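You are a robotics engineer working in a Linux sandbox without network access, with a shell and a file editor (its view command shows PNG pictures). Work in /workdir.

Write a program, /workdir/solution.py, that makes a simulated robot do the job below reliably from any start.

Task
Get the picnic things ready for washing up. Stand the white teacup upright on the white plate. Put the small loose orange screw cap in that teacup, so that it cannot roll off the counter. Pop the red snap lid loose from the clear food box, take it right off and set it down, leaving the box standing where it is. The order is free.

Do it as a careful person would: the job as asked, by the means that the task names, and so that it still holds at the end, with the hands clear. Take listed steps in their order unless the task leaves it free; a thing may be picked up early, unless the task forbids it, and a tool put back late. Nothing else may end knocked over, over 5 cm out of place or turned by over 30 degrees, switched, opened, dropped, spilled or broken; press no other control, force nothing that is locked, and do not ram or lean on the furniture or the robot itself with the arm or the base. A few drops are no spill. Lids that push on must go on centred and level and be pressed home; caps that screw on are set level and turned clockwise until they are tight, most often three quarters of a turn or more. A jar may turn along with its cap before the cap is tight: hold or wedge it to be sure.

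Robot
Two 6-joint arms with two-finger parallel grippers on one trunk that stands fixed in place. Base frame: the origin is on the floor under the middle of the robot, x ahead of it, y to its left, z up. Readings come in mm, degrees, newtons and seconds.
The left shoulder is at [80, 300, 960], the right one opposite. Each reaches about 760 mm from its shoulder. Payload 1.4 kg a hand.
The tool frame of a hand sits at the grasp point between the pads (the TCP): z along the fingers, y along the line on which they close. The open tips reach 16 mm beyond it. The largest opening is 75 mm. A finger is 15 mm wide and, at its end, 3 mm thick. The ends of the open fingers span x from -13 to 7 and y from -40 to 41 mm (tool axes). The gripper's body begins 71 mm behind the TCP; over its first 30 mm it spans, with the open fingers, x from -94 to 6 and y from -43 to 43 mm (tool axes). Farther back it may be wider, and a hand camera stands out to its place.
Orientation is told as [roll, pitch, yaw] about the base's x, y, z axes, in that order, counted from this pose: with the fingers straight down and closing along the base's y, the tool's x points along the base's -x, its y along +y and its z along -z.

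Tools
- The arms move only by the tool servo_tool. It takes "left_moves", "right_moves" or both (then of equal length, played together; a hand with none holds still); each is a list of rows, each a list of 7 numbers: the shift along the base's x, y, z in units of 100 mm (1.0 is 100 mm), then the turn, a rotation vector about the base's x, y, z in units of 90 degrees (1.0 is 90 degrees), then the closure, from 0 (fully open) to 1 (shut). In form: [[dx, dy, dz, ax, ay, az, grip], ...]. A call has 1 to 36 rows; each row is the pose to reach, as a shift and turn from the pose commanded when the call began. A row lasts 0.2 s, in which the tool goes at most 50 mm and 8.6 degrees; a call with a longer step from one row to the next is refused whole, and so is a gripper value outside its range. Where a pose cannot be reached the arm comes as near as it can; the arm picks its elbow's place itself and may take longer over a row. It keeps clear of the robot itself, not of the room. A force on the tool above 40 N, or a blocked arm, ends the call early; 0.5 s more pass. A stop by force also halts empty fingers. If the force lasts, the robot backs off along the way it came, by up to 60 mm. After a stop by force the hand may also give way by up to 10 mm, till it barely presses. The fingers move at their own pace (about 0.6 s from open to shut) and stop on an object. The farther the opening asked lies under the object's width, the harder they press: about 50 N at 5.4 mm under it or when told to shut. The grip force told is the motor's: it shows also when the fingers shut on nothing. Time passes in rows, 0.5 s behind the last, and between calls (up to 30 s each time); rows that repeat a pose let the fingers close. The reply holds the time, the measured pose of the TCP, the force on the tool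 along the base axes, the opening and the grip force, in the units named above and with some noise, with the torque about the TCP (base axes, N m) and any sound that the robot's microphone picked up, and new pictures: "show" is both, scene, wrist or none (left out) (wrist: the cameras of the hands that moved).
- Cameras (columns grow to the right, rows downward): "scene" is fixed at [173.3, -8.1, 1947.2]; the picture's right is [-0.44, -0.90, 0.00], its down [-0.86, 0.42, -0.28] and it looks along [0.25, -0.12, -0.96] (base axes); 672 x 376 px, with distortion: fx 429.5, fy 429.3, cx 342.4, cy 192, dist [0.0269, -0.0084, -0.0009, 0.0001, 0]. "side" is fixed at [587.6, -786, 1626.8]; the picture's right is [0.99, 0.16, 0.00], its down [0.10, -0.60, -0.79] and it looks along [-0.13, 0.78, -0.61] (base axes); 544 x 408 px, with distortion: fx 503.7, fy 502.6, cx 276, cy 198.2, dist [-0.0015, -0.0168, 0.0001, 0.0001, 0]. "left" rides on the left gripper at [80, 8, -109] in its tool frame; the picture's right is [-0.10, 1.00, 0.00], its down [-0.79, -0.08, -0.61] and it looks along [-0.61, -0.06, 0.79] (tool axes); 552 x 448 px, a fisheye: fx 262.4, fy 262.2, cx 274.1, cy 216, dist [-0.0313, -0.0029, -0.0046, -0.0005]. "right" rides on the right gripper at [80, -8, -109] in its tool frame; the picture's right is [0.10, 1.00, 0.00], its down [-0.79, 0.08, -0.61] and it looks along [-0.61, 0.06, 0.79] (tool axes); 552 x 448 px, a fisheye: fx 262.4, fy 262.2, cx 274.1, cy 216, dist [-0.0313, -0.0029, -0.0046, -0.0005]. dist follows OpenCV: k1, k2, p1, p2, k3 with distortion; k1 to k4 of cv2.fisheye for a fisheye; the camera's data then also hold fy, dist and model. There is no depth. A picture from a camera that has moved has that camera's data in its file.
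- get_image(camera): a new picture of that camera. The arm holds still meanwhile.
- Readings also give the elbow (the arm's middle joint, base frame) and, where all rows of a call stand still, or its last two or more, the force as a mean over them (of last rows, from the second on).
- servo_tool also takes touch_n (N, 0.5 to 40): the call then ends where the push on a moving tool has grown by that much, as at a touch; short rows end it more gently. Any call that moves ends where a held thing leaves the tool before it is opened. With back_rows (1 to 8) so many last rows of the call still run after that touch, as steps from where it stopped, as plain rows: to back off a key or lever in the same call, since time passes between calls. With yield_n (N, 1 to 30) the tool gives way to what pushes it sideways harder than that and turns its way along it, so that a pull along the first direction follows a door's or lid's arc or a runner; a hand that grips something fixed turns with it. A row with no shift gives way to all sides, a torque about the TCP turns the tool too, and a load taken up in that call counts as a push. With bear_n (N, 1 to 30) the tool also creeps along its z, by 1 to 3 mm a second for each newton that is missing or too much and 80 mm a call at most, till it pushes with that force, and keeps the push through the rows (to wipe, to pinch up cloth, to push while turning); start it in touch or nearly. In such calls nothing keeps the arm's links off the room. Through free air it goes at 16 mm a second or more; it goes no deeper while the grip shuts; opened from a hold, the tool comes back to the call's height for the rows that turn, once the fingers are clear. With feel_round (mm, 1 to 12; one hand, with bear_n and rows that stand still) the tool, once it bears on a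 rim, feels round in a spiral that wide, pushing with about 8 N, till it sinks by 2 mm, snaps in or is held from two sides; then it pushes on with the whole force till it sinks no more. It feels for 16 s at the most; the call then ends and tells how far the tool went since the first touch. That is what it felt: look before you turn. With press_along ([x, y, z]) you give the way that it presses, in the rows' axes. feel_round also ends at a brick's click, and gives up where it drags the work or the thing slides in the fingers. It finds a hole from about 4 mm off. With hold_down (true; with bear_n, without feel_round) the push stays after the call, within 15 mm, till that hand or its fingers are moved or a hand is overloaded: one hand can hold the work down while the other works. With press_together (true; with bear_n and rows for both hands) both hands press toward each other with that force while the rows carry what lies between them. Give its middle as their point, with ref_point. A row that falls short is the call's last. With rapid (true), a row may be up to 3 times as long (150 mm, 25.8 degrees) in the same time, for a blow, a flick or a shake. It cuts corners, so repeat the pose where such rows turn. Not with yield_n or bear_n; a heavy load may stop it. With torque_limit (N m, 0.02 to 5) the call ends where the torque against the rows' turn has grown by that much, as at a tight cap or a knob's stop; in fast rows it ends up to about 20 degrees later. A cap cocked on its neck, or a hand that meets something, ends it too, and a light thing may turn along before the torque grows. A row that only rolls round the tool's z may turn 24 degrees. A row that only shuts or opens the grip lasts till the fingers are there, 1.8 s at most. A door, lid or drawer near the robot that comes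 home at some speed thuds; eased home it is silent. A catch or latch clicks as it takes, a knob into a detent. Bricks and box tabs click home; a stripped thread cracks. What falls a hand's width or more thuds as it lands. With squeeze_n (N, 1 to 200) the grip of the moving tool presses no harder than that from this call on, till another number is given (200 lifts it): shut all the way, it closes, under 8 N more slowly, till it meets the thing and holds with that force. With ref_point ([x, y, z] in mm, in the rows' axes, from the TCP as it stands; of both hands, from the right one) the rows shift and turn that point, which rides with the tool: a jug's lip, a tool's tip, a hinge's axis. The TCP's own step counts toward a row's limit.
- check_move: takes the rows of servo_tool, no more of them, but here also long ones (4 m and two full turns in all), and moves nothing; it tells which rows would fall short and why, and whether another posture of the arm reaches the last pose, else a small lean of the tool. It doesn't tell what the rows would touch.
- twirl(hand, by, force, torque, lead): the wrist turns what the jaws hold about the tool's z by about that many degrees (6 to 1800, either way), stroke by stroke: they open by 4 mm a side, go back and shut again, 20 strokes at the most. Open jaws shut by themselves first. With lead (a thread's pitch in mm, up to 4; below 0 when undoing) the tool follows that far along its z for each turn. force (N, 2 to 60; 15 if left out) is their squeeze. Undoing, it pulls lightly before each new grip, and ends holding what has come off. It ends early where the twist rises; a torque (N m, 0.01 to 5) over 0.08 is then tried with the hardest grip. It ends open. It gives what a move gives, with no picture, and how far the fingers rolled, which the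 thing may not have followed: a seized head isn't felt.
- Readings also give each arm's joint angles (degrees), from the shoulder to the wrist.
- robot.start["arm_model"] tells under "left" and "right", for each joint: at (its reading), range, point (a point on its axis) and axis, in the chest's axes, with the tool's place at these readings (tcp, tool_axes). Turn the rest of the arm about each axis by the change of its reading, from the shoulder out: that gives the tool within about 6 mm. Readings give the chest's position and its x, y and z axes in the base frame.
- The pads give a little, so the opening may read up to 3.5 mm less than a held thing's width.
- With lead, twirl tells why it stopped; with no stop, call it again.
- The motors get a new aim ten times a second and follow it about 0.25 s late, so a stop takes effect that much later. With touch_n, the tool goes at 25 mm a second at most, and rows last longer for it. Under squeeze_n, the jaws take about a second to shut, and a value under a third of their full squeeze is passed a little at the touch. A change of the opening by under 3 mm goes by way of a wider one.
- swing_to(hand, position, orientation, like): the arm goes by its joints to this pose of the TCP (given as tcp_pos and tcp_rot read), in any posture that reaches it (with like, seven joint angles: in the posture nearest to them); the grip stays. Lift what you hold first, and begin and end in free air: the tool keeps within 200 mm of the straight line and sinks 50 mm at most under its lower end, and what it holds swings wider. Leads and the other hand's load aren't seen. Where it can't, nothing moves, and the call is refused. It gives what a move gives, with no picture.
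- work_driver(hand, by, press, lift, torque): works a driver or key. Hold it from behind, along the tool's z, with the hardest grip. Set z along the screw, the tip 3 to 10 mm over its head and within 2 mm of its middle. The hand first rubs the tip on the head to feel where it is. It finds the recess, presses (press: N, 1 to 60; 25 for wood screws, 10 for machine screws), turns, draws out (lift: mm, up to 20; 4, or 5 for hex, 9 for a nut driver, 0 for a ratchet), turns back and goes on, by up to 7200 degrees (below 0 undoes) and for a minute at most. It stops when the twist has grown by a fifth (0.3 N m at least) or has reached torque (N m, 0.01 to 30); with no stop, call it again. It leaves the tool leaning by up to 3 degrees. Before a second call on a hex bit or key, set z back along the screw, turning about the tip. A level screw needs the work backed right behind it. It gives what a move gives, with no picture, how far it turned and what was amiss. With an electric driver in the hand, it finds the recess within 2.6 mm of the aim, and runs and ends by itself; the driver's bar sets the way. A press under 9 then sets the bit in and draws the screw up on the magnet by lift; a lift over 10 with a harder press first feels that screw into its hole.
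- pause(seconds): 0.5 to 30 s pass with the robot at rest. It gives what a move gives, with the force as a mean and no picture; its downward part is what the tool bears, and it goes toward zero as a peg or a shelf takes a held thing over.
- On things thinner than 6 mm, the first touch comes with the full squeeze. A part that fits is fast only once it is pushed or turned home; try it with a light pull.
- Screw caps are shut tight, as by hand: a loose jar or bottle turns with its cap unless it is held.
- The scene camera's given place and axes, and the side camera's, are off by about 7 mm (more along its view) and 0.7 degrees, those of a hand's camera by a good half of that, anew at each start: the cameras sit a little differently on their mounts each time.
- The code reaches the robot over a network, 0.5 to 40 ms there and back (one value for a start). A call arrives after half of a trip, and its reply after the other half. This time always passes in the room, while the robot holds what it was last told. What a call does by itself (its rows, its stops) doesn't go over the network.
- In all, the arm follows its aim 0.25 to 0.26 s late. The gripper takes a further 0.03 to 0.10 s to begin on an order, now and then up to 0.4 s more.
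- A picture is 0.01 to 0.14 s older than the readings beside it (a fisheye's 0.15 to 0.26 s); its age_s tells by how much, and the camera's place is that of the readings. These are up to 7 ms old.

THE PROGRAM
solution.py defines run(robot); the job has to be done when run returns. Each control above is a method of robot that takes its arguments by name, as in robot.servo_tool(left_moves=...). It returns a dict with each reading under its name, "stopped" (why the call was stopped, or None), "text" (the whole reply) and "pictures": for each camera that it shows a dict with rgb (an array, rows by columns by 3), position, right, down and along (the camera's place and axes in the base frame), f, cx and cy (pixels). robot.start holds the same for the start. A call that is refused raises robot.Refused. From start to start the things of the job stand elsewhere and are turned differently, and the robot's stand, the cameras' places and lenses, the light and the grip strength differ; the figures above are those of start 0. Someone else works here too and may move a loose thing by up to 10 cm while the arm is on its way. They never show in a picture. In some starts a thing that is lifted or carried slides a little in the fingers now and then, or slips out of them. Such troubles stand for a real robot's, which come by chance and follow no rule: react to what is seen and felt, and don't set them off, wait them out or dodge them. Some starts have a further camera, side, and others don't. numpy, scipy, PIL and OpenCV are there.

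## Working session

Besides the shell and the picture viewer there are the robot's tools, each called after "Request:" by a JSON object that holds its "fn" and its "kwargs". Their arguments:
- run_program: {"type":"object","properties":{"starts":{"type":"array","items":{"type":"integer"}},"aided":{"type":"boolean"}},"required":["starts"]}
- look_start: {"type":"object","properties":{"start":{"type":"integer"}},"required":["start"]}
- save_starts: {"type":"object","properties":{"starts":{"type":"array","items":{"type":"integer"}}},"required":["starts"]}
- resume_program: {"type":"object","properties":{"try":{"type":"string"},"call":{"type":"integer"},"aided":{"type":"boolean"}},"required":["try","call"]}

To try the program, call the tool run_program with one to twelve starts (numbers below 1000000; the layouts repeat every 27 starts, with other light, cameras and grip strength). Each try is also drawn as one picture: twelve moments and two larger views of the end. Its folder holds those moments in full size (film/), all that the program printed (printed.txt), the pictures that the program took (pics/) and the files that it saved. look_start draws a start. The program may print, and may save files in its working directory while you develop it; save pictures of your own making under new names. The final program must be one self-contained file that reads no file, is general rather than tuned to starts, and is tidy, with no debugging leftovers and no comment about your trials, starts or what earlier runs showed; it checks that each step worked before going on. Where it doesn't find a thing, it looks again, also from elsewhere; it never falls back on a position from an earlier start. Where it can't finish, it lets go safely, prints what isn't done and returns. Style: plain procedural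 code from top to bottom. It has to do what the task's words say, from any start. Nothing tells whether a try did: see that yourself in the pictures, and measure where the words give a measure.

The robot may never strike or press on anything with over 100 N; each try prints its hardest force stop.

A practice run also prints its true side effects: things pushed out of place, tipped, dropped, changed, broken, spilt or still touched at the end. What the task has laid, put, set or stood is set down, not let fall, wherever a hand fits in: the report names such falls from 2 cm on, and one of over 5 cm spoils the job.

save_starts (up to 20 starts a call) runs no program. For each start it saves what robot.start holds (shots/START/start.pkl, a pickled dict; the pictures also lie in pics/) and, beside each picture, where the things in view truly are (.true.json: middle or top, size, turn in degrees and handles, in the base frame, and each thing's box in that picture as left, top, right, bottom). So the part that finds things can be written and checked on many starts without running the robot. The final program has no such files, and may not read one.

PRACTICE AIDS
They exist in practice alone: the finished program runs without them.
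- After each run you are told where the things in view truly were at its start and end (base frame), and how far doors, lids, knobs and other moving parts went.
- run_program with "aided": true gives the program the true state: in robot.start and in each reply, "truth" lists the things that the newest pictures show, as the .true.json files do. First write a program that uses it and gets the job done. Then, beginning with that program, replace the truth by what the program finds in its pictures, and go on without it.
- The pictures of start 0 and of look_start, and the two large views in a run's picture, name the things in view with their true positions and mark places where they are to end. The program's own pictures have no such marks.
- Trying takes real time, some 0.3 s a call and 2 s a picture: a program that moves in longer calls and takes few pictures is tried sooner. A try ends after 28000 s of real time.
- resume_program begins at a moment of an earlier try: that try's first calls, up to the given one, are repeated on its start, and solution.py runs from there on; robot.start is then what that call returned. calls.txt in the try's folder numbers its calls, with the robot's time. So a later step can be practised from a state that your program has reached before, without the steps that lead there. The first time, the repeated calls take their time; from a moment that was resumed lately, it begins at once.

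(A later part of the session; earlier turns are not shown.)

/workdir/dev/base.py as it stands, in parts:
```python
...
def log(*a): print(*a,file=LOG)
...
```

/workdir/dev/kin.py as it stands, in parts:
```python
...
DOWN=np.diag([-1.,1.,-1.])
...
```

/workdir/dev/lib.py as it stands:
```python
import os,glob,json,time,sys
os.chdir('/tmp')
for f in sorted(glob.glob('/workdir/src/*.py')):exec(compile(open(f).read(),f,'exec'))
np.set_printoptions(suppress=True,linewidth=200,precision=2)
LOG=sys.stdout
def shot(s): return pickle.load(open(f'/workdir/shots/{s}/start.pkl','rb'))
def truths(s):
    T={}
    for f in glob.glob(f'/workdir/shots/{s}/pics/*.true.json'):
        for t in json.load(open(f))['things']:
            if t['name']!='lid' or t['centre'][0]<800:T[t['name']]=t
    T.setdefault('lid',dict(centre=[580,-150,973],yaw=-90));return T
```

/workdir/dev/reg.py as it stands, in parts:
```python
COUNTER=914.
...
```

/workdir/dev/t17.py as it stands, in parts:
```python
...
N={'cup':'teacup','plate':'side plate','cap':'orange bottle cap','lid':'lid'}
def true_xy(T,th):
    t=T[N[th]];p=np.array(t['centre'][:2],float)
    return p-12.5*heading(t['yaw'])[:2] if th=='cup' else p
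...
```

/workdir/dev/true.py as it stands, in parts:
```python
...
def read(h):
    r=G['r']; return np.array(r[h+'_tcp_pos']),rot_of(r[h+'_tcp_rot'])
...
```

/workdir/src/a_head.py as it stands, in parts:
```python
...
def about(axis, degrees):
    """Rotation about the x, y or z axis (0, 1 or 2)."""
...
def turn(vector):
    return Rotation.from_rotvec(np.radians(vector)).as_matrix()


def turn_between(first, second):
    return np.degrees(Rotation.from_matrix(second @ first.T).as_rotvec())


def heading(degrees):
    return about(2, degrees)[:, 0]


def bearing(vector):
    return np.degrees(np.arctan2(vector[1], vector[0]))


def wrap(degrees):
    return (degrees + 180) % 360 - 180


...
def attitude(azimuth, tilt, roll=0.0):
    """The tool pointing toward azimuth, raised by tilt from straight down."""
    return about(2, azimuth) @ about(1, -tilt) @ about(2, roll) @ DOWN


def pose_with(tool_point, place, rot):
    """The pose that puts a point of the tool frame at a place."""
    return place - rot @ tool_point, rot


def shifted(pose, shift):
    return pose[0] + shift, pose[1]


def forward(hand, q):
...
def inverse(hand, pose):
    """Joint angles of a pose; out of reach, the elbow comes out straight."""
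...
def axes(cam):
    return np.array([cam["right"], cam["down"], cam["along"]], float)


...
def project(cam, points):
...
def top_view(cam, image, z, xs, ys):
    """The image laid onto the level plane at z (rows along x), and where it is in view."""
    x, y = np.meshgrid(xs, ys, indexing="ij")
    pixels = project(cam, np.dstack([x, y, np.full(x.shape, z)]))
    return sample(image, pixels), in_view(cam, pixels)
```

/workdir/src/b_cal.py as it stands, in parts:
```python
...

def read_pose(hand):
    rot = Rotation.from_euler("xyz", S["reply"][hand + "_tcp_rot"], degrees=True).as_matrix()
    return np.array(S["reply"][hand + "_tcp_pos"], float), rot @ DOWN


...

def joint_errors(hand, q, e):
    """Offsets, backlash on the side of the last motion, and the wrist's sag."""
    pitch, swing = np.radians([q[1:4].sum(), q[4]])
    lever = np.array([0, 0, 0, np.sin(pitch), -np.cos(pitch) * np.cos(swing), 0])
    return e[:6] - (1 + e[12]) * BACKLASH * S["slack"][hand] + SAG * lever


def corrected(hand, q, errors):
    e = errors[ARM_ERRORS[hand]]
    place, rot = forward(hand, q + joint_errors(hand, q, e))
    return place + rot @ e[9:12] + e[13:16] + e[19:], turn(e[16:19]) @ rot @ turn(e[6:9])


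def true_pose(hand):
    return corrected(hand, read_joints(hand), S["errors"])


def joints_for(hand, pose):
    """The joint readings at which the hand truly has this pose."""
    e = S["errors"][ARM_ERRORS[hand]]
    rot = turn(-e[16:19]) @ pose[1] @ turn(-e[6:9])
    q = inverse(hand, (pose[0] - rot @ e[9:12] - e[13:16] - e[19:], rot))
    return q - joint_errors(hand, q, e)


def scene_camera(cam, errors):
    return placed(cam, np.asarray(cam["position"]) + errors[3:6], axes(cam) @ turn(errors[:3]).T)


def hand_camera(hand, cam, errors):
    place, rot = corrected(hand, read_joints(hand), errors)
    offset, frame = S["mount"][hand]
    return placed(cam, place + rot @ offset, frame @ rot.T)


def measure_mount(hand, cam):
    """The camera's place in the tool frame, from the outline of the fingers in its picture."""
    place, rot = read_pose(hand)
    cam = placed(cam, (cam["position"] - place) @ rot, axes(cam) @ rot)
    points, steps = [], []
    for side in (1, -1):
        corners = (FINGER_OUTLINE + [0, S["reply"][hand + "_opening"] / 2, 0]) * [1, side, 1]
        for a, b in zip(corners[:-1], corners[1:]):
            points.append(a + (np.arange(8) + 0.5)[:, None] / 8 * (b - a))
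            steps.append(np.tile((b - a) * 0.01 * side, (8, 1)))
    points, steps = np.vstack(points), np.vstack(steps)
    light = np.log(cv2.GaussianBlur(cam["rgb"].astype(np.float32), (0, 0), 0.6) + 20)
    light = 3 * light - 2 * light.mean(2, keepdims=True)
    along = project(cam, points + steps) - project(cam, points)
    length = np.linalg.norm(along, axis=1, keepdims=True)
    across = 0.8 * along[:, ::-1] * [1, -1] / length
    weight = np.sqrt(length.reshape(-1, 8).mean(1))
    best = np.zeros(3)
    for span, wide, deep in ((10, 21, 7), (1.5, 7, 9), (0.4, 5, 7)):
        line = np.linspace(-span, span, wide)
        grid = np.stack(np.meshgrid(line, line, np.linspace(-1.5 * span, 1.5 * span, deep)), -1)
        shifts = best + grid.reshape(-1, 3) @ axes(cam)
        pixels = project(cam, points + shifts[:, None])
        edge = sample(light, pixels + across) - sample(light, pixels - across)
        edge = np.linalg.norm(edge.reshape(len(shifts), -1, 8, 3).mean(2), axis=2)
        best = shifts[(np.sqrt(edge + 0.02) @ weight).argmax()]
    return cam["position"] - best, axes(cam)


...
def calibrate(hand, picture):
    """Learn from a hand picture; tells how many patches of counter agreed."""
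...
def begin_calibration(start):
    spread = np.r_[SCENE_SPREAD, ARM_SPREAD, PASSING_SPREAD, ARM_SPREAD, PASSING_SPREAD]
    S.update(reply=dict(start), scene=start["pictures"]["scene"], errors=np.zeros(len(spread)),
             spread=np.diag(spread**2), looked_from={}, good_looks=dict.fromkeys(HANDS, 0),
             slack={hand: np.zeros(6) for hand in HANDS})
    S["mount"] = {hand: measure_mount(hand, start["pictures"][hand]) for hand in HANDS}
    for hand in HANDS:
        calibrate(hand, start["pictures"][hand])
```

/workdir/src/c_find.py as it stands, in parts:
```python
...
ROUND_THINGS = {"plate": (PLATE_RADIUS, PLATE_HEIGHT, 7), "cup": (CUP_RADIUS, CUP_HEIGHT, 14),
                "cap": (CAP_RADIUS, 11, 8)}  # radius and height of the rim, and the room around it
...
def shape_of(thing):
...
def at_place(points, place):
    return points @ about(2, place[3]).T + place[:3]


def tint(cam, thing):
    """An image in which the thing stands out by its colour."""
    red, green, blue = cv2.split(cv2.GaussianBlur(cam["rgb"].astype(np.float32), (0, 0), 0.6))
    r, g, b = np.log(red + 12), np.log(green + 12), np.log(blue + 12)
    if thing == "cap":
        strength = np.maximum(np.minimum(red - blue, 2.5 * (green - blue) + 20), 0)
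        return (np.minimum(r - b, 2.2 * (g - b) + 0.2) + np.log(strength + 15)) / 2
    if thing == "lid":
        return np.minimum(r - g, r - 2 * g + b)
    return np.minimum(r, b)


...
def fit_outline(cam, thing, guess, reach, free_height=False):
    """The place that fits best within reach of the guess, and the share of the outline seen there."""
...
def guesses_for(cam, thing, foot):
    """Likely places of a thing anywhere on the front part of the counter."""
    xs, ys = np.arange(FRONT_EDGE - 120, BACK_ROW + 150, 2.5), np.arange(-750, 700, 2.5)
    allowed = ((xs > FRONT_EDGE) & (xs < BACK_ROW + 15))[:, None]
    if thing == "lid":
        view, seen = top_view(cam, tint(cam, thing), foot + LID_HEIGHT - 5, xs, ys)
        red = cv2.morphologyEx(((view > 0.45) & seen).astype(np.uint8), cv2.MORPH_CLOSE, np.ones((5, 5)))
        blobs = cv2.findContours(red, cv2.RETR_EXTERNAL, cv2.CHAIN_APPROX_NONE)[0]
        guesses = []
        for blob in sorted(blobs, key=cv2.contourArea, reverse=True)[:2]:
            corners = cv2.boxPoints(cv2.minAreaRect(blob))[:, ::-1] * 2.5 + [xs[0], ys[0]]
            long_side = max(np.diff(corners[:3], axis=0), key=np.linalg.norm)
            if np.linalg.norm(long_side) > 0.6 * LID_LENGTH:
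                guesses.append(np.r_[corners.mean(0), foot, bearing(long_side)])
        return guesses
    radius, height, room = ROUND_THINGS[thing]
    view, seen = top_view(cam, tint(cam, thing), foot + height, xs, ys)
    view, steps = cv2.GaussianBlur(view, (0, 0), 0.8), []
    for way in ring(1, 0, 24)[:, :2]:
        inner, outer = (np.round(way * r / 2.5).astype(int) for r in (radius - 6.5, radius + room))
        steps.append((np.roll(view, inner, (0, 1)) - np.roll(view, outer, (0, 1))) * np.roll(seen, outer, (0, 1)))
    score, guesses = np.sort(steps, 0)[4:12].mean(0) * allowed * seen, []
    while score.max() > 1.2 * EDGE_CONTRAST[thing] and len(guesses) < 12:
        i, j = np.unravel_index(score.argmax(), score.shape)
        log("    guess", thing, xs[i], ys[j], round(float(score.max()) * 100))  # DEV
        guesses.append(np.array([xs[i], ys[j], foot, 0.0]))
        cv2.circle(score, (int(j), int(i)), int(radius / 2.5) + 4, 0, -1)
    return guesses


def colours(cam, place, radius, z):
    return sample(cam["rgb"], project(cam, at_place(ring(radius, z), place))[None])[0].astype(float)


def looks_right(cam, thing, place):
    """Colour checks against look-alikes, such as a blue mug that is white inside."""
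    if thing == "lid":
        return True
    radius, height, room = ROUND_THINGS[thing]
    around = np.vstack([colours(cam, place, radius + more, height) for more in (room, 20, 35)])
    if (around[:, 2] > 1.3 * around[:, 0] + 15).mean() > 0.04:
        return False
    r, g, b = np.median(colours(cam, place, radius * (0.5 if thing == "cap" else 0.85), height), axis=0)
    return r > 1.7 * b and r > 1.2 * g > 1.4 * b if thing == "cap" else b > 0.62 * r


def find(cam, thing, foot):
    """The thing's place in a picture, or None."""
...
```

```bash
cd /workdir; python3 - <<'E'
p='src/c_find.py';s=open(p).read()
s=s.replace('''    around = np.vstack([colours(cam, place, radius + more, height) for more in (room, 20, 35)])
    if (around[:, 2] > 1.3 * around[:, 0] + 15).mean() > 0.04:
        return False
''','').replace('"""Colour checks against look-alikes, such as a blue mug that is white inside."""\n    if thing == "lid"','if thing == "lid"').replace("radius, height, room = ROUND_THINGS[thing]\n    r, g, b","radius, height, _ = ROUND_THINGS[thing]\n    r, g, b")
s=s.replace('''    score, guesses = np.sort(steps, 0)[4:12].mean(0) * allowed * seen, []
''','''    # Look-alikes, the white inside of a mug and the orange print on a bag, have blue around them.
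    colour = top_view(cam, cam["rgb"], foot + height, xs, ys)[0]
    not_blue = (colour[..., 2] < 1.3 * colour[..., 0] + 15).astype(np.uint8)
    allowed = allowed & seen & (2.5 * cv2.distanceTransform(not_blue, cv2.DIST_L2, 3) > 52)
    score, guesses = np.sort(steps, 0)[4:12].mean(0) * allowed, []
''').replace("len(guesses) < 12","len(guesses) < 6")
open(p,'w').write(s)
p='src/b_cal.py';s=open(p).read()
a=s.index("def read_pose");b=s.index("def joint_errors")
s=s[:a]+'''def note_pose(hand, pose):
    change = inverse(hand, pose) - inverse(hand, S["read"].get(hand, pose))
    S["slack"][hand] = np.clip(S["slack"][hand] + change / 0.3, -1, 1)
    S["read"][hand] = pose


def note(reply):
    """Take in a reply's readings."""
    S["reply"] = reply
    S["truth"] = reply.get("truth") or S.get("truth")  # DEV
    for hand in HANDS:
        rot = Rotation.from_euler("xyz", reply[hand + "_tcp_rot"], degrees=True).as_matrix()
        note_pose(hand, (np.array(reply[hand + "_tcp_pos"], float), rot @ DOWN))


def read_joints(hand):
    return inverse(hand, S["read"][hand])


def opening(hand):
    return S["reply"][hand + "_opening"]


'''+s[b:]
s=s.replace("place, rot = read_pose(hand)","place, rot = S[\"read\"][hand]").replace('S["reply"][hand + "_opening"] / 2','opening(hand) / 2')
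s=s.replace('S.update(reply=dict(start), scene=','S.update(read={}, scene=').replace('''    S["mount"] = {hand''','''    note(start)
    S["mount"] = {hand''')
open(p,'w').write(s)
E
cat > src/d_move.py <<'E'
# ---------------------------------------------------------------- room around the hand

def line(*corners, spacing=6.0):
    corners = np.array(corners, float)
    return np.vstack([np.linspace(a, b, int(np.linalg.norm(b - a) / spacing) + 2)
                      for a, b in zip(corners[:-1], corners[1:])])


def block(xs, ys, zs):
    return np.stack(np.meshgrid(xs, ys, zs), -1).reshape(-1, 3).astype(float)


FINGER = np.vstack([
    line([8, 0, 12], [8, 0, -58]), line([8, 2, 12], [8, 7, -18], [8, 23, -58]),
    line([0, 0, 14], [-14, 0, 2], [-39, 0, -36], [-88, 0, -58]),
    line([0, 2, 14], [-14, 3, 2], [-25, 6, -15], [-39, 13, -36], [-88, 23, -58], [8, 23, -58])])
BODY = np.vstack([
    block(np.linspace(-94, 6, 5), np.linspace(-52, 52, 5), [-68, -100]),
    block([62, 98], [-24, 0, 24], [-95, -128]), block([25, 45], [-15, 15], [-105]),
    block([-84, -44, -4], [-38, 0, 38], [-135, -170, -205])])


def finger_points(width, side):
    return (FINGER + [0, width / 2, 0]) * [1, side, 1]


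def hand_points(pose, width, load=()):
    points = np.vstack([finger_points(width, 1), finger_points(width, -1), BODY, np.reshape(load, (-1, 3))])
    return points @ pose[1].T + pose[0]


def room_to(thing, place, points):
    """Distance of each point from a thing; the cup is hollow."""
    x, y, z = ((points - place[:3]) @ about(2, place[3])).T
    r = np.hypot(x, y)
    if thing == "cup":
        wall = line([0, CUP_FLOOR - 2], *(CUP_PROFILE[2:] - [1.5, 1]), spacing=3)
        body = np.hypot(r[:, None] - wall[:, 0], z[:, None] - wall[:, 1]).min(1) - 1.5
        return np.minimum(body, np.hypot(np.maximum(np.hypot(x - 54, z - 43) - 11, 0), y) - 5 + 99 * (r < 40))
    if thing == "plate":
        return np.maximum(r - PLATE_RADIUS, z - np.interp(r, [55, 95], [PLATE_FLOOR, PLATE_HEIGHT]))
    if thing == "cap":
        return np.maximum(r - CAP_RADIUS, z - CAP_HEIGHT)
    beside = np.max([abs(x) - LID_LENGTH / 2, abs(y) - LID_WIDTH / 2, (abs(x) + abs(y) - 115) * 0.707], 0)
    return np.maximum(beside, z - LID_HEIGHT - (LID_SEAT if thing == "box" else 0))


def room(points, ignore=()):
    """The least distance of the points from the things and from the row of things at the back."""
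    least = np.maximum(BACK_ROW + 10 - points[:, 0], points[:, 2] - COUNTER - 250).min()
    for thing, place in S["places"].items():
        if thing not in ignore:
            least = min(least, room_to(thing, place, points).min())
    return least


def headroom(points):
    """The least height of the points over the counter."""
    return np.maximum(points[:, 2] - COUNTER, FRONT_EDGE - points[:, 0]).min()


def freedom(hand, *poses):
    """How many degrees the joints stay from their limits at these poses."""
    q = np.array([joints_for(hand, pose) for pose in poses])
    return np.minimum(q - JOINT_LOW, JOINT_HIGH - q).min()


def azimuth_to(hand, place):
    return bearing(place[:3] - ARM_BASE[hand])


# ---------------------------------------------------------------- moving and looking

PARKED = {"left": np.array([42.0, 2, 91, 82, 90, 0]), "right": np.array([-42.0, 2, 91, 82, 90, 0])}


def send(hand, aims, **options):
    """Command these poses, a row each. Tells whether the call ran through."""
    for first in range(0, len(aims), 20):
        place, rot = S["aim"][hand]
        part = aims[first:first + 20]
        rows = [[*((p - place) / 100), *(turn_between(rot, r) / 90), S["closure"][hand]] for p, r in part]
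        reply = S["robot"].servo_tool(**{hand + "_moves": np.array(rows).tolist()}, **options)
        note(reply)
        S["aim"][hand] = part[-1]
        S["popped"] |= "pop" in str(reply.get("heard"))
        extra = [l for l in reply["text"].split("\n") if not l.startswith(("left", "right", "t:", "chest"))]  # DEV
        log("     ", hand[0], "t", reply["t"], true_pose(hand)[0], "open", opening(hand), "F", reply[hand + "_contact_force"], reply["stopped"] or "", " | ".join(extra)[:300])  # DEV
        if reply["stopped"] or "out of reach" in reply["text"]:
            S["aim"][hand] = S["read"][hand]
            return False
    return True


def follow(hand, path, speed=44.0, trim=False):
    """Move through these joint readings, at speed mm a row at most, leading by the joints' friction."""
    start, aim = read_joints(hand), inverse(hand, S["aim"][hand])
    side = S["friction"][hand]
    lead = aim - start - side
    if not trim:
        most = 1.6 if hand in S["load"] else 0.25
        lead = np.clip(lead, -most, most)
    aims = [aim]
    for a, b in zip([start, *path], path):
        side = np.where(abs(b - a) > 0.06, FRICTION * np.sign(b - a), side)
        aims += list(np.linspace(a, b, 12)[1:] + lead + side)
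    poses = [forward(hand, q) for q in aims]
    effort = np.cumsum([0] + [max(np.linalg.norm(b[0] - a[0]) / speed, np.linalg.norm(turn_between(a[1], b[1])) / 7.6)
                              + 1e-6 for a, b in zip(poses, poses[1:])])
    marks = effort[-1] * (1 - np.cos(np.linspace(0, np.pi, int(effort[-1] * np.pi / 2) + 2)[1:])) / 2
    rows = np.stack([np.interp(np.r_[marks, marks[-1]], effort, q) for q in np.transpose(aims)], 1)
    ran = send(hand, [forward(hand, q) for q in rows])
    S["friction"][hand] = np.clip(aims[-1] - read_joints(hand) - lead, -FRICTION, FRICTION) * ran
    if not ran:
        raise RuntimeError(f"the {hand} arm was stopped: {S['reply']['stopped'] or 'out of reach'}")


def between(first, second, spacing=20.0):
    """Poses on the straight way from one to the other, without the first."""
    change = turn_between(first[1], second[1])
    count = int(max(np.linalg.norm(second[0] - first[0]) / spacing, np.linalg.norm(change) / 8)) + 1
    return [(first[0] + s * (second[0] - first[0]), turn(s * change) @ first[1]) for s in np.linspace(0, 1, count + 1)[1:]]


def straight(hand, *poses, speed=15.0):
    way = [p for a, b in zip([true_pose(hand), *poses], poses) for p in between(a, b)]
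    follow(hand, [np.clip(joints_for(hand, p), JOINT_LOW - [0, 0, 8, 0, 0, 0], JOINT_HIGH) for p in way], speed)


def settle(hand, pose, tolerance=1.5, tries=3):
    """Trim what is left of the way to a pose; tells how far off the hand stays."""
    for left in range(tries, -1, -1):
        place, rot = true_pose(hand)
        miss = np.linalg.norm(pose[0] - place)
        if left == 0 or miss < tolerance and np.linalg.norm(turn_between(rot, pose[1])) < 2:
            log("    settled", miss, "after", tries - left)  # DEV
            return miss
        follow(hand, [np.clip(joints_for(hand, pose), JOINT_LOW - [0, 0, 8, 0, 0, 0], JOINT_HIGH)], 15, trim=True)


def travel(hand, goal):
    """Go to these joint readings through free air, by way of a higher level where needed."""
    start, best = read_joints(hand), None
    width, load = max(opening(hand), FULL_OPENING * (1 - S["closure"][hand])), S["load"].get(hand, ())
    for lift in (0, 4, 8, 13, 20):
        rise = np.array([0, lift, 0, 0, 0, 0])
        path = [start - rise, goal - rise, goal] if lift else [goal]
        poses = [corrected(hand, q, S["errors"]) for a, b in zip([start, *path], path)
                 for q in np.linspace(a, b, int(abs(b - a).max() / 3) + 2)]
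        clouds = [hand_points(pose, width, load) for pose in poses]
        free = np.array([min(room(c), headroom(c)) for c in clouds])
        need = [free[end] + 0.15 * np.array([np.linalg.norm(p[0] - poses[end][0]) for p in poses]) - 3 for end in (0, -1)]
        spare = (free - np.minimum(np.minimum(*need), 28)).min()
        if best is None or spare > best[0]:
            best = spare, path
        if spare >= 0:
            break
    log("   travel", hand, "lift", lift, "spare", best[0], "to", goal)  # DEV
    follow(hand, best[1])


def set_fingers(hand, width, **options):
    S["closure"][hand] = 1 - width / FULL_OPENING
    send(hand, [S["aim"][hand]] * (7 if width == 0 else 3), **options)


def keep_hold(hand, points):
    """From now on these points ride with the hand."""
    place, rot = true_pose(hand)
    S["load"][hand] = (points - place) @ rot


def let_go(hand, width):
    set_fingers(hand, width)
    S["load"].pop(hand, None)


def park(hand):
    if abs(read_joints(hand) - PARKED[hand]).max() > 8:
        travel(hand, PARKED[hand])


def picture(camera):
    reply = S["robot"].get_image(camera=camera)
    S["truth"] = reply.get("truth") or S.get("truth")  # DEV
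    return reply["pictures"][camera]


def keep(cam, name):  # DEV
    S["shots"] = S.get("shots", 0) + 1  # DEV
    pickle.dump({"cam": cam, "places": S["places"], "truth": S.get("truth"), "pose": {h: true_pose(h) for h in HANDS}, "load": S["load"]}, open(f"v{S['shots']:03d}_{name}.pkl", "wb"))  # DEV
    log("    picture", S["shots"], name)  # DEV
    return cam  # DEV
# DEV
# DEV
def look_from_above():
    cam = scene_camera(picture("scene"), S["errors"])
    keep(cam, "scene")  # DEV
    return cam


def look(hand):
    """A picture of the hand's camera, placed by the counter's grain, with the fingers masked."""
    cam = picture(hand)
    rot = Rotation.from_matrix(axes(cam).T @ S["mount"][hand][1]).as_matrix()
    log("    drift", np.asarray(cam["position"]) - rot @ S["given_mount"][hand] - S["read"][hand][0], turn_between(rot, S["read"][hand][1]))  # DEV
    calibrate(hand, cam)
    cam = hand_camera(hand, cam, S["errors"])
    place, rot = true_pose(hand)
    cam["fingers"] = np.zeros(cam["rgb"].shape[:2], np.uint8)
    for side in (1, -1):
        pixels = project(cam, finger_points(opening(hand), side) @ rot.T + place)
        cv2.fillConvexPoly(cam["fingers"], cv2.convexHull(np.round(pixels).astype(np.int32)), 255)
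    cam["fingers"] = cv2.dilate(cam["fingers"], np.ones((5, 5)))
    keep(cam, hand)  # DEV
    return cam


def begin(robot):
    begin_calibration(robot.start)
    S.update(robot=robot, aim=dict(S["read"]), friction={hand: np.zeros(6) for hand in HANDS},
             closure=dict.fromkeys(HANDS, 0.0), load={}, places={}, popped=False)
    S["given_mount"] = {h: (robot.start["pictures"][h]["position"] - S["read"][h][0]) @ S["read"][h][1] for h in HANDS}  # DEV


E
cat > src/e_plan.py <<'E'
# ---------------------------------------------------------------- choosing the grips

CAP_GRIP = np.array([2.0, 0.0, 8.0])  # in the tool frame; held 10 mm over the cap's foot
CAP_OPEN, CUP_OPEN = 46.0, 32.0
CUP_LIFT = 38.0


def plan_cap_grip(hand, place):
    """The best way to take or set the cap at a place: cost, pose above, pose of the grip, opening."""
    plans = []
    for tilt in range(15, 50, 4):
        for skew in range(-60, 61, 12):
            grip = pose_with(CAP_GRIP, place[:3] + 10 * UP, attitude(azimuth_to(hand, place) + skew, tilt))
            above = shifted(grip, 40 * UP - 15 * grip[1][:, 2])
            free = freedom(hand, grip, above)
            for width in (CAP_OPEN, 37.0) if free > 2 else ():
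                clouds = [hand_points(pose, width) for pose in between(above, grip, 28)]
                clear = min(room(cloud, ["cap"]) for cloud in clouds)
                if clear > 1:
                    cost = tilt + abs(skew) / 4 + 2 * max(0, 8 - free) + 3 * max(0, 12 - clear) + (CAP_OPEN - width)
                    plans.append((cost, above, grip, width))
    return min(plans, key=lambda plan: plan[0], default=None)


def plan_cap_release(hand, cup, load):
    """The deepest way into the cup: how far the cap is left over its floor, pose above, pose within."""
    plans, middle = [], load.mean(0)
    for tilt in range(10, 61, 5):
        rot = attitude(azimuth_to(hand, cup), tilt)
        ahead = heading(azimuth_to(hand, cup))
        way_out = UP - np.tan(np.radians(max(tilt - 18, 0))) * ahead
        for height in range(2, 40, 2):
            spot = cup[:3] + (CUP_FLOOR + CAP_HEIGHT / 2 + height) * UP
            poses = [pose_with(middle, spot + beyond * ahead, rot) for beyond in range(-6, 22, 3)]
            rooms = [room_to("cup", cup, hand_points(pose, 2 * CAP_RADIUS + 3, load)).min() for pose in poses]
            if max(rooms) > 3.5:
                within = poses[np.argmax(rooms)]
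                above = shifted(within, (CUP_HEIGHT - CUP_FLOOR - height + 18) * way_out)
                if freedom(hand, within, above) > 2 and room(hand_points(within, 35), ["cup", "cap"]) > 5:
                    plans.append((max(height, 8) - max(rooms) + tilt / 10, height, above, within))
                    if height >= 8:
                        break
    return min(plans, key=lambda plan: plan[0])[1:] if plans else None


def cup_grip(cup, azimuth, tilt, side):
    """A pinch of the cup's wall, on its left or right as seen along the fingers."""
    ahead = heading(azimuth)
    spot = cup[:3] + (CUP_HEIGHT - 10) * UP + side * (CUP_RADIUS - 2.7) * heading(azimuth + 90)
    rot = turn(-side * CUP_TAPER * ahead) @ attitude(azimuth, tilt)
    return pose_with(np.array([0, 0, 3.0]), spot + 0.28 * (tilt - 27) * ahead, rot)


def plan_cup_setting(hand, goal, tilt, side):
    """The best azimuth for setting the cup down at the goal, with its cost."""
    plans = []
    for skew in range(-24, 25, 6):
        azimuth = azimuth_to(hand, goal) + skew
        pose = cup_grip(goal, azimuth, tilt, side)
        free = freedom(hand, pose, shifted(pose, 42 * UP))
        if free > 2:
            cloud = hand_points(pose, CUP_OPEN)
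            clear = min(room(cloud, ["cup", "cap"]), headroom(cloud))
            if clear > 3:
                plans.append((abs(skew) / 6 + 2 * max(0, 8 - free) + 2 * max(0, 12 - clear), azimuth))
    return min(plans, default=None)


def plan_cup_move(cup, goal):
    """Hand, azimuth, tilt and side for taking the cup, and the azimuth for setting it down."""
    plans = []
    for hand in HANDS:
        for tilt in range(20, 66, 3):
            for side in (1, -1):
                setting = plan_cup_setting(hand, goal, tilt, side)
                for skew in range(-40, 41, 10) if setting else ():
                    azimuth = azimuth_to(hand, cup) + skew
                    pose = cup_grip(cup, azimuth, tilt, side)
                    free = freedom(hand, pose, shifted(pose, 50 * UP))
                    if free < 2 or abs(wrap(azimuth + 90 * side - cup[3])) < 65:
                        continue
                    cloud = hand_points(pose, CUP_OPEN)
                    clear = min(room(cloud, ["cup", "cap"]), headroom(cloud))
                    if clear > 3:
                        cost = setting[0] + tilt + abs(skew) / 6 + 2 * max(0, 8 - free) + 2 * max(0, 12 - clear)
                        plans.append((cost, hand, azimuth, tilt, side, setting[1]))
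    return min(plans, default=None)


E
cat > dev/t20.py <<'E'
__name__='x';exec(open('/workdir/dev/t17.py').read());LOG=io.StringIO()
S.update(errors=np.zeros(50),slack={h:np.zeros(6) for h in HANDS})
def setup(s):
    T=truths(s);S['places']={k:np.r_[true_xy(T,k),COUNTER,T[N[k]]['yaw']] for k in N};S['places']['box']=S['places'].pop('lid');return S['places']
if __name__=='x' and len(sys.argv)>1:
  for s in range(27):
    P=setup(s);t=time.time();o=[]
    g=pose_with(CAP_GRIP,10*UP,attitude(0,30));load=(shape_of('cap')[::4]-g[0])@g[1]
    for h in HANDS:
        a=plan_cap_grip(h,P['cap']);b=plan_cap_release(h,P['cup'],load)
        tl=lambda p:round(np.degrees(np.arccos(-p[1][2,2])))
        o.append(f"{h[0]} pick {None if a is None else (round(a[0]),tl(a[2]),a[3])} put {None if b is None else (b[0],tl(b[2]))}")
    c=plan_cup_move(P['cup'],P['plate']+[0,0,9,0])
    print(s,*o,c and (round(c[0]),c[1],round(c[2]),c[3],c[4],round(c[5])),round(time.time()-t,1))
E
python3 dev/t20.py 1
```

```text
0 l pick (35, 35, 46.0) put (8, 15) r pick (19, 19, 46.0) put (14, 40) (54, 'right', 46, 53, -1, 21) 1.7
1 l pick (47, 47, 46.0) put (8, 15) r pick (18, 15, 46.0) put None (56, 'left', -4, 53, -1, -47) 1.9
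2 l pick (43, 43, 46.0) put (8, 15) r pick (25, 19, 46.0) put None (47, 'left', 2, 44, -1, -39) 1.9
3 l pick (35, 35, 46.0) put (10, 35) r pick (23, 23, 46.0) put None (34, 'left', -13, 32, -1, -22) 2.3
4 l pick (47, 47, 46.0) put (8, 20) r pick (15, 15, 46.0) put None (42, 'left', -10, 38, 1, -6) 2.3
5 l pick None put (8, 30) r pick (33, 31, 46.0) put None None 2.5
6 l pick None put (8, 15) r pick (31, 31, 46.0) put (18, 45) (53, 'right', 36, 50, -1, 13) 2.1
7 l pick (47, 47, 46.0) put (8, 20) r pick (15, 15, 46.0) put None (30, 'left', -6, 26, -1, -56) 2.2
8 l pick (31, 31, 46.0) put (8, 30) r pick (15, 15, 46.0) put None (71, 'left', -10, 62, 1, -19) 3.2
9 l pick None put (8, 15) r pick (30, 27, 46.0) put None (56, 'left', -10, 53, -1, -47) 2.3
10 l pick None put (8, 20) r pick (23, 23, 46.0) put None (56, 'left', -10, 53, -1, -47) 2.0
11 l pick (35, 35, 46.0) put (8, 30) r pick (20, 19, 46.0) put None (47, 'left', -3, 44, 1, -3) 2.3
12 l pick (39, 39, 46.0) put (8, 20) r pick (15, 15, 46.0) put (32, 60) (61, 'left', -13, 59, -1, -45) 2.7
13 l pick (36, 35, 46.0) put (8, 20) r pick (15, 15, 46.0) put None (47, 'left', 4, 44, -1, -39) 2.1
14 l pick (39, 39, 46.0) put (8, 15) r pick (18, 15, 46.0) put None (34, 'left', 0, 32, 1, -12) 2.0
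15 l pick (27, 27, 46.0) put (8, 15) r pick (27, 27, 46.0) put None (51, 'left', -5, 50, 1, -19) 1.5
16 l pick None put (8, 20) r pick (15, 15, 46.0) put (10, 35) (46, 'right', 41, 44, -1, 7) 1.4
17 l pick (29, 27, 46.0) put (8, 15) r pick (27, 27, 46.0) put (32, 60) (65, 'right', 29, 59, -1, 18) 1.5
18 l pick (30, 27, 46.0) put (8, 30) r pick (15, 15, 46.0) put None (56, 'left', -10, 53, -1, -47) 1.8
19 l pick (31, 31, 46.0) put (8, 20) r pick (15, 15, 46.0) put None (81, 'left', -5, 62, 1, -14) 1.7
20 l pick (31, 31, 46.0) put (8, 15) r pick (15, 15, 46.0) put None (51, 'left', 1, 50, -1, -31) 1.7
21 l pick (47, 47, 46.0) put (8, 25) r pick (15, 15, 46.0) put None (25, 'left', 24, 20, 1, -12) 2.0
22 l pick None put (8, 30) r pick (78, 31, 37.0) put None (33, 'left', -1, 32, 1, -21) 1.9
23 l pick (31, 31, 46.0) put (10, 35) r pick (15, 15, 46.0) put None (56, 'left', -12, 53, 1, -11) 2.2
24 l pick (39, 39, 46.0) put (10, 35) r pick (15, 15, 46.0) put None (41, 'left', -15, 38, -1, -34) 2.3
25 l pick None put (8, 15) r pick (36, 27, 46.0) put None (37, 'left', -5, 35, -1, -45) 2.2
26 l pick (44, 43, 46.0) put (8, 20) r pick (23, 23, 46.0) put None (47, 'left', -4, 44, -1, -39) 2.0
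```

```bash
cd /workdir; python3 - <<'E'
p='src/e_plan.py';s=open(p).read()
a=s.index("def plan_cup_setting");
s=s[:a]+'''def cup_grip_cost(hand, cup, azimuth, tilt, side, lift):
    pose = cup_grip(cup, azimuth, tilt, side)
    free = freedom(hand, pose, shifted(pose, lift * UP))
    if free < 2:
        return np.inf
    cloud = hand_points(pose, CUP_OPEN)
    clear = min(room(cloud, ["cup", "cap"]), headroom(cloud))
    skew = abs(azimuth - azimuth_to(hand, cup))
    return skew / 6 + 2 * max(0, 8 - free) + 2 * max(0, 12 - clear) if clear > 3 else np.inf


def plan_cup_setting(hand, goal, tilt, side):
    """Cost, azimuth and place for setting the cup down at the goal, or a little short of it."""
    plans = []
    for short in (0, 8):
        place = goal - short * np.r_[heading(azimuth_to(hand, goal)), 0]
        for azimuth in azimuth_to(hand, goal) + np.arange(-24, 25, 8):
            plans.append((short + cup_grip_cost(hand, place, azimuth, tilt, side, 40), azimuth, place))
    return min(plans, key=lambda plan: plan[0])


def plan_cup_move(cup, goal, hands=HANDS):
    """Cost, hand, azimuth, tilt and side of the best grip for taking the cup to the goal."""
    plans = [(np.inf,)]
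    for hand in hands:
        for tilt in range(20, 66, 3):
            for side in (1, -1) if tilt < min(plans)[0] else ():
                cost = tilt + plan_cup_setting(hand, goal, tilt, side)[0]
                for azimuth in azimuth_to(hand, cup) + np.arange(-40, 41, 10) if cost < np.inf else ():
                    if abs(wrap(azimuth + 90 * side - cup[3])) > 65:
                        plans.append((cost + cup_grip_cost(hand, cup, azimuth, tilt, side, 50), hand, azimuth, tilt, side))
    return min(plans)


def free_spots(radius, ignore):
    """Places at the front of the counter where it is bare for this far around."""
    xs, ys = np.arange(FRONT_EDGE, BACK_ROW, 5.0), np.arange(-600, 500, 5.0)
    cam = S["overview"]
    view, seen = top_view(cam, cv2.GaussianBlur(cam["rgb"].astype(np.float32), (0, 0), 2), COUNTER, xs, ys)
    warmth = np.log((view[..., 0] + 5) / (view[..., 2] + 5))
    bare = seen & (warmth > 0.4 * np.median(warmth[seen]))
    cells = block(xs, ys, [COUNTER]).reshape(len(ys), len(xs), 3).swapaxes(0, 1)
    for thing, place in S["places"].items():
        if thing in ignore:
            bare |= gap(cells, place) < 2 * CUP_RADIUS
    for thing, place in S["places"].items():
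        if thing not in ignore:
            bare &= room_to(thing, place, cells.reshape(-1, 3)).reshape(bare.shape) > (20 if thing == "cup" else 0)
    bare[[0, -1]] = False
    wide = 5 * cv2.distanceTransform(bare.astype(np.uint8), cv2.DIST_L2, 5) > radius
    return [np.r_[cell, 0] for cell in cells[::2, ::2][wide[::2, ::2]]]


def meeting_spot(thing, radius):
    """A free place near the robot that both hands reach."""
    spots = sorted(free_spots(radius, [thing]), key=lambda spot: max(gap(spot, ARM_BASE[hand]) for hand in HANDS))
    if not spots:
        raise RuntimeError(f"no free place to pass the {thing} from hand to hand")
    return spots


'''
open(p,'w').write(s)
E
cat > src/f_steps.py <<'E'
# ---------------------------------------------------------------- keeping track of the things

def tell_truth(why):  # DEV
    names = {"cup": "teacup", "plate": "side plate", "cap": "orange bottle cap", "box": "food box", "lid": "lid"}  # DEV
    out = []  # DEV
    for key, name in names.items():  # DEV
        for t in S.get("truth") or []:  # DEV
            if t["name"] == name and t["centre"][0] < 850:  # DEV
                c = np.array(t["centre"]) - (12.5 * heading(t["yaw"]) if key == "cup" else 0)  # DEV
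                out += [key, c, t["yaw"], t["tilt"]]  # DEV
    if out: log("  TRUE", why, *out)  # DEV
# DEV
# DEV
def views_of(near):
    """New pictures in which to seek a thing: from above first, then from the hands."""
    yield S["overview"]
    for spot in ([] if near is None else [near]) + [[500, -150], [500, 200], [520, 20], [480, -330]]:
        hand = "left" if spot[1] > 0 else "right"
        if hand not in S["load"]:
            azimuth = bearing(np.asarray(spot[:2]) - ARM_BASE[hand][:2])
            out = np.clip(gap(spot[:2], ARM_BASE[hand][:2]) - 60, 300, 480)
            pose = ARM_BASE[hand] + out * heading(azimuth) + 110 * UP, attitude(azimuth, max(15, (out - 290) / 5))
            park("left" if hand == "right" else "right")
            travel(hand, joints_for(hand, pose))
            yield look(hand)


def find_in(cam, thing):
    """The place of the plate, the cup, the cap or the box with its lid on, or None."""
    if thing == "box":
        place = find(cam, "lid", COUNTER + LID_SEAT)
        return None if place is None else place - [0, 0, LID_SEAT, 0]
    return find(cam, thing, COUNTER)


def seek(thing, near=None):
    for cam in views_of(near):
        place = find_in(cam, thing)
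        if place is not None:
            S["places"][thing] = place
            log("  found", thing, place)  # DEV
            return place
    raise RuntimeError(f"the {thing} was not found")


def survey():
    """With the arms out of the way, look at the counter from above."""
    for hand in HANDS:
        park(hand)
    S["overview"] = look_from_above()
    for thing in ("plate", "cup", "cap", "box"):
        place = find_in(S["overview"], thing)
        if place is not None:
            S["places"][thing] = place
        log("  survey", thing, place)  # DEV
    tell_truth("survey")  # DEV


def still_there(hand, thing, reach=10):
    """Look at a thing from near by, and note its place. Tells whether it was where expected."""
    cam, before = look(hand), S["places"][thing]
    seat = np.array([0, 0, LID_SEAT if thing == "box" else 0, 0])
    place, share = fit_outline(cam, "lid" if thing == "box" else thing, before + seat, reach)
    log("  check", thing, place, "off", (place - seat - before), "share", round(share * 100))  # DEV
    tell_truth("check")  # DEV
    if share > 0.5 and gap(place, before) < reach:
        S["places"][thing] = place - seat
        return True
    place = find_in(cam, thing)
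    log("  refound", thing, place)  # DEV
    if place is None or gap(place, before) > 160:
        raise RuntimeError(f"the {thing} is no longer where it was")
    S["places"][thing] = place
    return False


def hand_nearest(hand, pose):
    """Go over a thing to this pose, with the other hand out of the way."""
    park("left" if hand == "right" else "right")
    travel(hand, joints_for(hand, pose))


# ---------------------------------------------------------------- the cap

def take_cap(hand):
    for _ in range(4):
        planned = S["places"]["cap"]
        plan = plan_cap_grip(hand, planned)
        if plan is None:
            raise RuntimeError("no room to grip the cap")
        _, above, grip, width = plan
        S["closure"][hand] = 1 - width / FULL_OPENING
        hand_nearest(hand, above)
        if not still_there(hand, "cap"):
            continue
        grip = shifted(grip, (S["places"]["cap"] - planned)[:3])
        planned = S["places"]["cap"]
        straight(hand, shifted(grip, 16 * UP - 4 * grip[1][:, 2]))
        if still_there(hand, "cap"):
            grip = shifted(grip, (S["places"]["cap"] - planned)[:3])
            straight(hand, grip, speed=8)
            settle(hand, grip, 2, tries=2)
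            set_fingers(hand, 0, squeeze_n=25)
            if not CAP_HEIGHT - 5 < opening(hand) < 2 * CAP_RADIUS + 4:
                raise RuntimeError("the fingers missed the cap")
            keep_hold(hand, at_place(shape_of("cap")[::4], S["places"].pop("cap")))
            straight(hand, shifted(grip, 18 * UP))
            return check_hold(hand, "cap", CAP_HEIGHT - 5)
        straight(hand, above)
    raise RuntimeError("the cap does not stay put")


def check_hold(hand, thing, least):
    if opening(hand) < least:
        S["load"].pop(hand, None)
        raise RuntimeError(f"the {thing} slipped out of the fingers")


def pass_cap(giver, taker):
    """Move the cap to where the other hand can take it."""
    for spot in meeting_spot("cap", 55)[:60:3]:
        setting = plan_cap_grip(giver, spot)
        if setting and plan_cap_grip(taker, spot):
            take_cap(giver)
            _, above, grip, width = setting
            travel(giver, joints_for(giver, shifted(grip, 20 * UP)))
            check_hold(giver, "cap", CAP_HEIGHT - 5)
            look(giver)
            straight(giver, pose_with(S["load"][giver].mean(0), spot[:3] + (CAP_HEIGHT / 2 + 1) * UP, grip[1]), speed=8)
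            let_go(giver, width)
            straight(giver, above)
            S["places"]["cap"] = spot
            return
    raise RuntimeError("no place for the cap that both hands reach")


def put_cap_in_cup():
    cup, cap = S["places"]["cup"], S["places"]["cap"]
    trial = pose_with(CAP_GRIP, 10 * UP, attitude(0, 30))
    load = (shape_of("cap")[::4] - trial[0]) @ trial[1]
    grips = {hand: plan_cap_grip(hand, cap) for hand in HANDS}
    drops = {hand: (plan_cap_release(hand, cup, load) or [np.inf])[0] for hand in HANDS}
    hand = min(HANDS, key=lambda h: drops[h] + (0 if grips[h] else 6))
    other = "left" if hand == "right" else "right"
    log("CAP", hand, drops, {h: g and round(g[0]) for h, g in grips.items()})  # DEV
    if drops[hand] > 40 or not (grips[hand] or grips[other]):
        raise RuntimeError("the cap or the cup is out of reach")
    if grips[hand] is None:
        pass_cap(other, hand)
    take_cap(hand)
    for _ in range(4):
        planned = S["places"]["cup"]
        plan = plan_cap_release(hand, planned, S["load"][hand])
        if plan is None:
            raise RuntimeError("the cup is out of reach")
        log("  release", plan[0], plan[1][0], plan[2][0])  # DEV
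        travel(hand, joints_for(hand, shifted(plan[1], 12 * UP)))
        check_hold(hand, "cap", CAP_HEIGHT - 5)
        if not still_there(hand, "cup"):
            continue
        above, within = (shifted(pose, (S["places"]["cup"] - planned)[:3]) for pose in plan[1:])
        straight(hand, above)
        settle(hand, above)
        if not still_there(hand, "cup", 5):
            continue
        straight(hand, within, speed=10)
        settle(hand, within, 2, tries=1)
        still_there(hand, "cup", 5)  # DEV
        let_go(hand, opening(hand) + 8)
        straight(hand, above, shifted(above, 12 * UP))
        look(hand)  # DEV
        tell_truth("released")  # DEV
        return
    raise RuntimeError("the cup does not stay put")


# ---------------------------------------------------------------- the cup

def carry(hand, goal):
    """Take what the hand holds level to this pose, on an arc about the arm's base."""
    start = true_pose(hand)
    ends = [(azimuth_to(hand, p[0]), gap(p[0], ARM_BASE[hand]), p[0][2]) for p in (start, goal)]
    change = turn_between(start[1], goal[1])
    way = [(np.r_[ARM_BASE[hand][:2], z] + out * heading(azimuth), turn(s * change) @ start[1])
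           for s, (azimuth, out, z) in zip(np.linspace(0, 1, 9)[1:], np.linspace(*ends, 9)[1:])]
    straight(hand, *way, speed=30)


def move_cup(goal, hands=HANDS):
    for _ in range(4):
        plan = plan_cup_move(S["places"]["cup"], goal, hands)
        log("CUP", *plan)  # DEV
        if plan[0] == np.inf:
            raise RuntimeError("the cup or its goal is out of reach")
        _, hand, azimuth, tilt, side = plan
        S["closure"][hand] = 1 - CUP_OPEN / FULL_OPENING
        hand_nearest(hand, shifted(cup_grip(S["places"]["cup"], azimuth, tilt, side), 50 * UP))
        if not still_there(hand, "cup"):
            continue
        near = shifted(cup_grip(S["places"]["cup"], azimuth, tilt, side), 28 * UP)
        straight(hand, near)
        if still_there(hand, "cup"):
            break
    else:
        raise RuntimeError("the cup does not stay put")
    cup = S["places"]["cup"]
    grip = cup_grip(cup, azimuth, tilt, side)
    straight(hand, grip, speed=10)
    settle(hand, grip, 2, tries=2)
    still_there(hand, "cup")  # DEV
    set_fingers(hand, 0, squeeze_n=200)
    keep_hold(hand, at_place(shape_of("cup")[::6], cup))
    _, azimuth, place = plan_cup_setting(hand, goal, tilt, side)
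    down = cup_grip(place, azimuth, tilt, side)
    up, over = shifted(grip, CUP_LIFT * UP), shifted(down, (COUNTER + CUP_LIFT - place[2]) * UP)
    straight(hand, up, speed=10)
    settle(hand, up, 3, tries=1)
    look(hand)  # DEV
    tell_truth("lifted")  # DEV
    carry(hand, over)
    look(hand)
    settle(hand, over, 2, tries=2)
    look_from_above()  # DEV
    tell_truth("over")  # DEV
    straight(hand, shifted(down, -5 * UP), speed=7)
    look(hand)  # DEV
    tell_truth("down")  # DEV
    let_go(hand, CUP_OPEN)
    S["places"]["cup"] = np.r_[place[:3], cup[3] + azimuth - plan[2]]
    straight(hand, shifted(down, 40 * UP))
    look(hand)  # DEV
    tell_truth("set")  # DEV


def put_cup_on_plate():
    goal = S["places"]["plate"] + [0, 0, PLATE_FLOOR, 0]
    if plan_cup_move(S["places"]["cup"], goal)[0] > 76:
        move_cup(meeting_spot("cup", 72)[0])
    move_cup(goal)


E
cat > src/z_run.py <<'E'
def run(robot):
    begin(robot)
    survey()
    for thing in ("plate", "cup", "cap", "box"):
        if thing not in S["places"]:
            seek(thing)
    try:
        put_cap_in_cup()
        survey()
        S["places"].pop("cap", None)
        put_cup_on_plate()
    except RuntimeError as why:
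        print(why)
        return
    survey()
E
cat > dev/build.sh <<'E'
cd /workdir; if [ "$1" = final ]; then cat src/*.py | grep -v '# DEV$' > solution.py; else cat src/*.py > solution.py; fi; python3 -m py_compile solution.py; rm -rf __pycache__
E
cat > dev/lg.sh <<'E'
cd /workdir; R=$(ls -d runs/*_start$1|tail -1); echo $R; cat $R/printed.txt | tail -8; grep -v "${2:-^    try\|^    guess\|drift\|picture}" $R/log.txt | cut -c1-${3:-200}
E
sh dev/build.sh
```

```text
(no output)
```

Request:
{"fn": "run_program", "kwargs": {"starts": [0], "aided": true}}

```text
start 0: the program ran to its end; ended at 62 s after 35 calls; force stops 0; side effects: none; picture: runs/024_start0/film.png
truly, at the start (base frame, mm): teacup middle [444.0, 112.0, 945.0], turned -178.0 degrees; side plate middle [620.0, -10.0, 924.0], turned -90.0 degrees; orange bottle cap middle [481.0, -83.0, 922.0], turned 51.0 degrees; food box middle [580.0, -250.0, 944.0], turned -90.0 degrees; blue snack bag middle [482.0, 606.0, 940.0], turned 166.0 degrees; lid middle [580.0, -250.0, 973.0], turned -90.0 degrees; towel drawer middle [629.0, 399.0, 783.0], slid to -0.0 (shut 0.0, open 450.0)
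truly, at the end (base frame, mm): teacup middle [444.0, 112.0, 945.0], turned -177.0 degrees; side plate middle [620.0, -10.0, 924.0], turned -90.0 degrees; orange bottle cap middle [449.0, 114.0, 929.0], turned 80.0 degrees; food box middle [580.0, -250.0, 944.0], turned -90.0 degrees; blue snack bag middle [482.0, 606.0, 940.0], turned 166.0 degrees; measuring jug middle [770.0, 200.0, 986.0], turned -70.0 degrees; kettle switch middle [783.0, -88.0, 952.0], turned to 0.0 degrees (shut 0.0, open 14.0); lid middle [580.0, -250.0, 973.0], turned -90.0 degrees; towel drawer middle [629.0, 399.0, 783.0], slid to -0.0 (shut 0.0, open 450.0); mug middle [750.0, 370.0, 961.0], turned -120.0 degrees; kettle base middle [880.0, -32.0, 925.0], turned -90.0 degrees; kettle middle [880.0, -63.0, 1028.0], turned -90.0 degrees; kettle lid middle [881.0, -35.0, 1129.0], turned to -0.0 degrees (shut 0.0, open 82.0)
truly, parts that move: towel drawer slides from 0 (shut) to 450 (open) mm: -0 at the start, -0 to -0 on the way, -0 at the end; kitchen scale tare button slides from 0 (shut) to 2 (open) mm: -0 at the start, -0 to -0 on the way, -0 at the end; kettle switch turns from 0 (shut) to 14 (open) degrees: 0 at the start, 0 to 0 on the way, 0 at the end; kettle lid turns from 0 (shut) to 82 (open) degrees: -0 at the start, -0 to -0 on the way, -0 at the end
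the cup is no longer where it was
```

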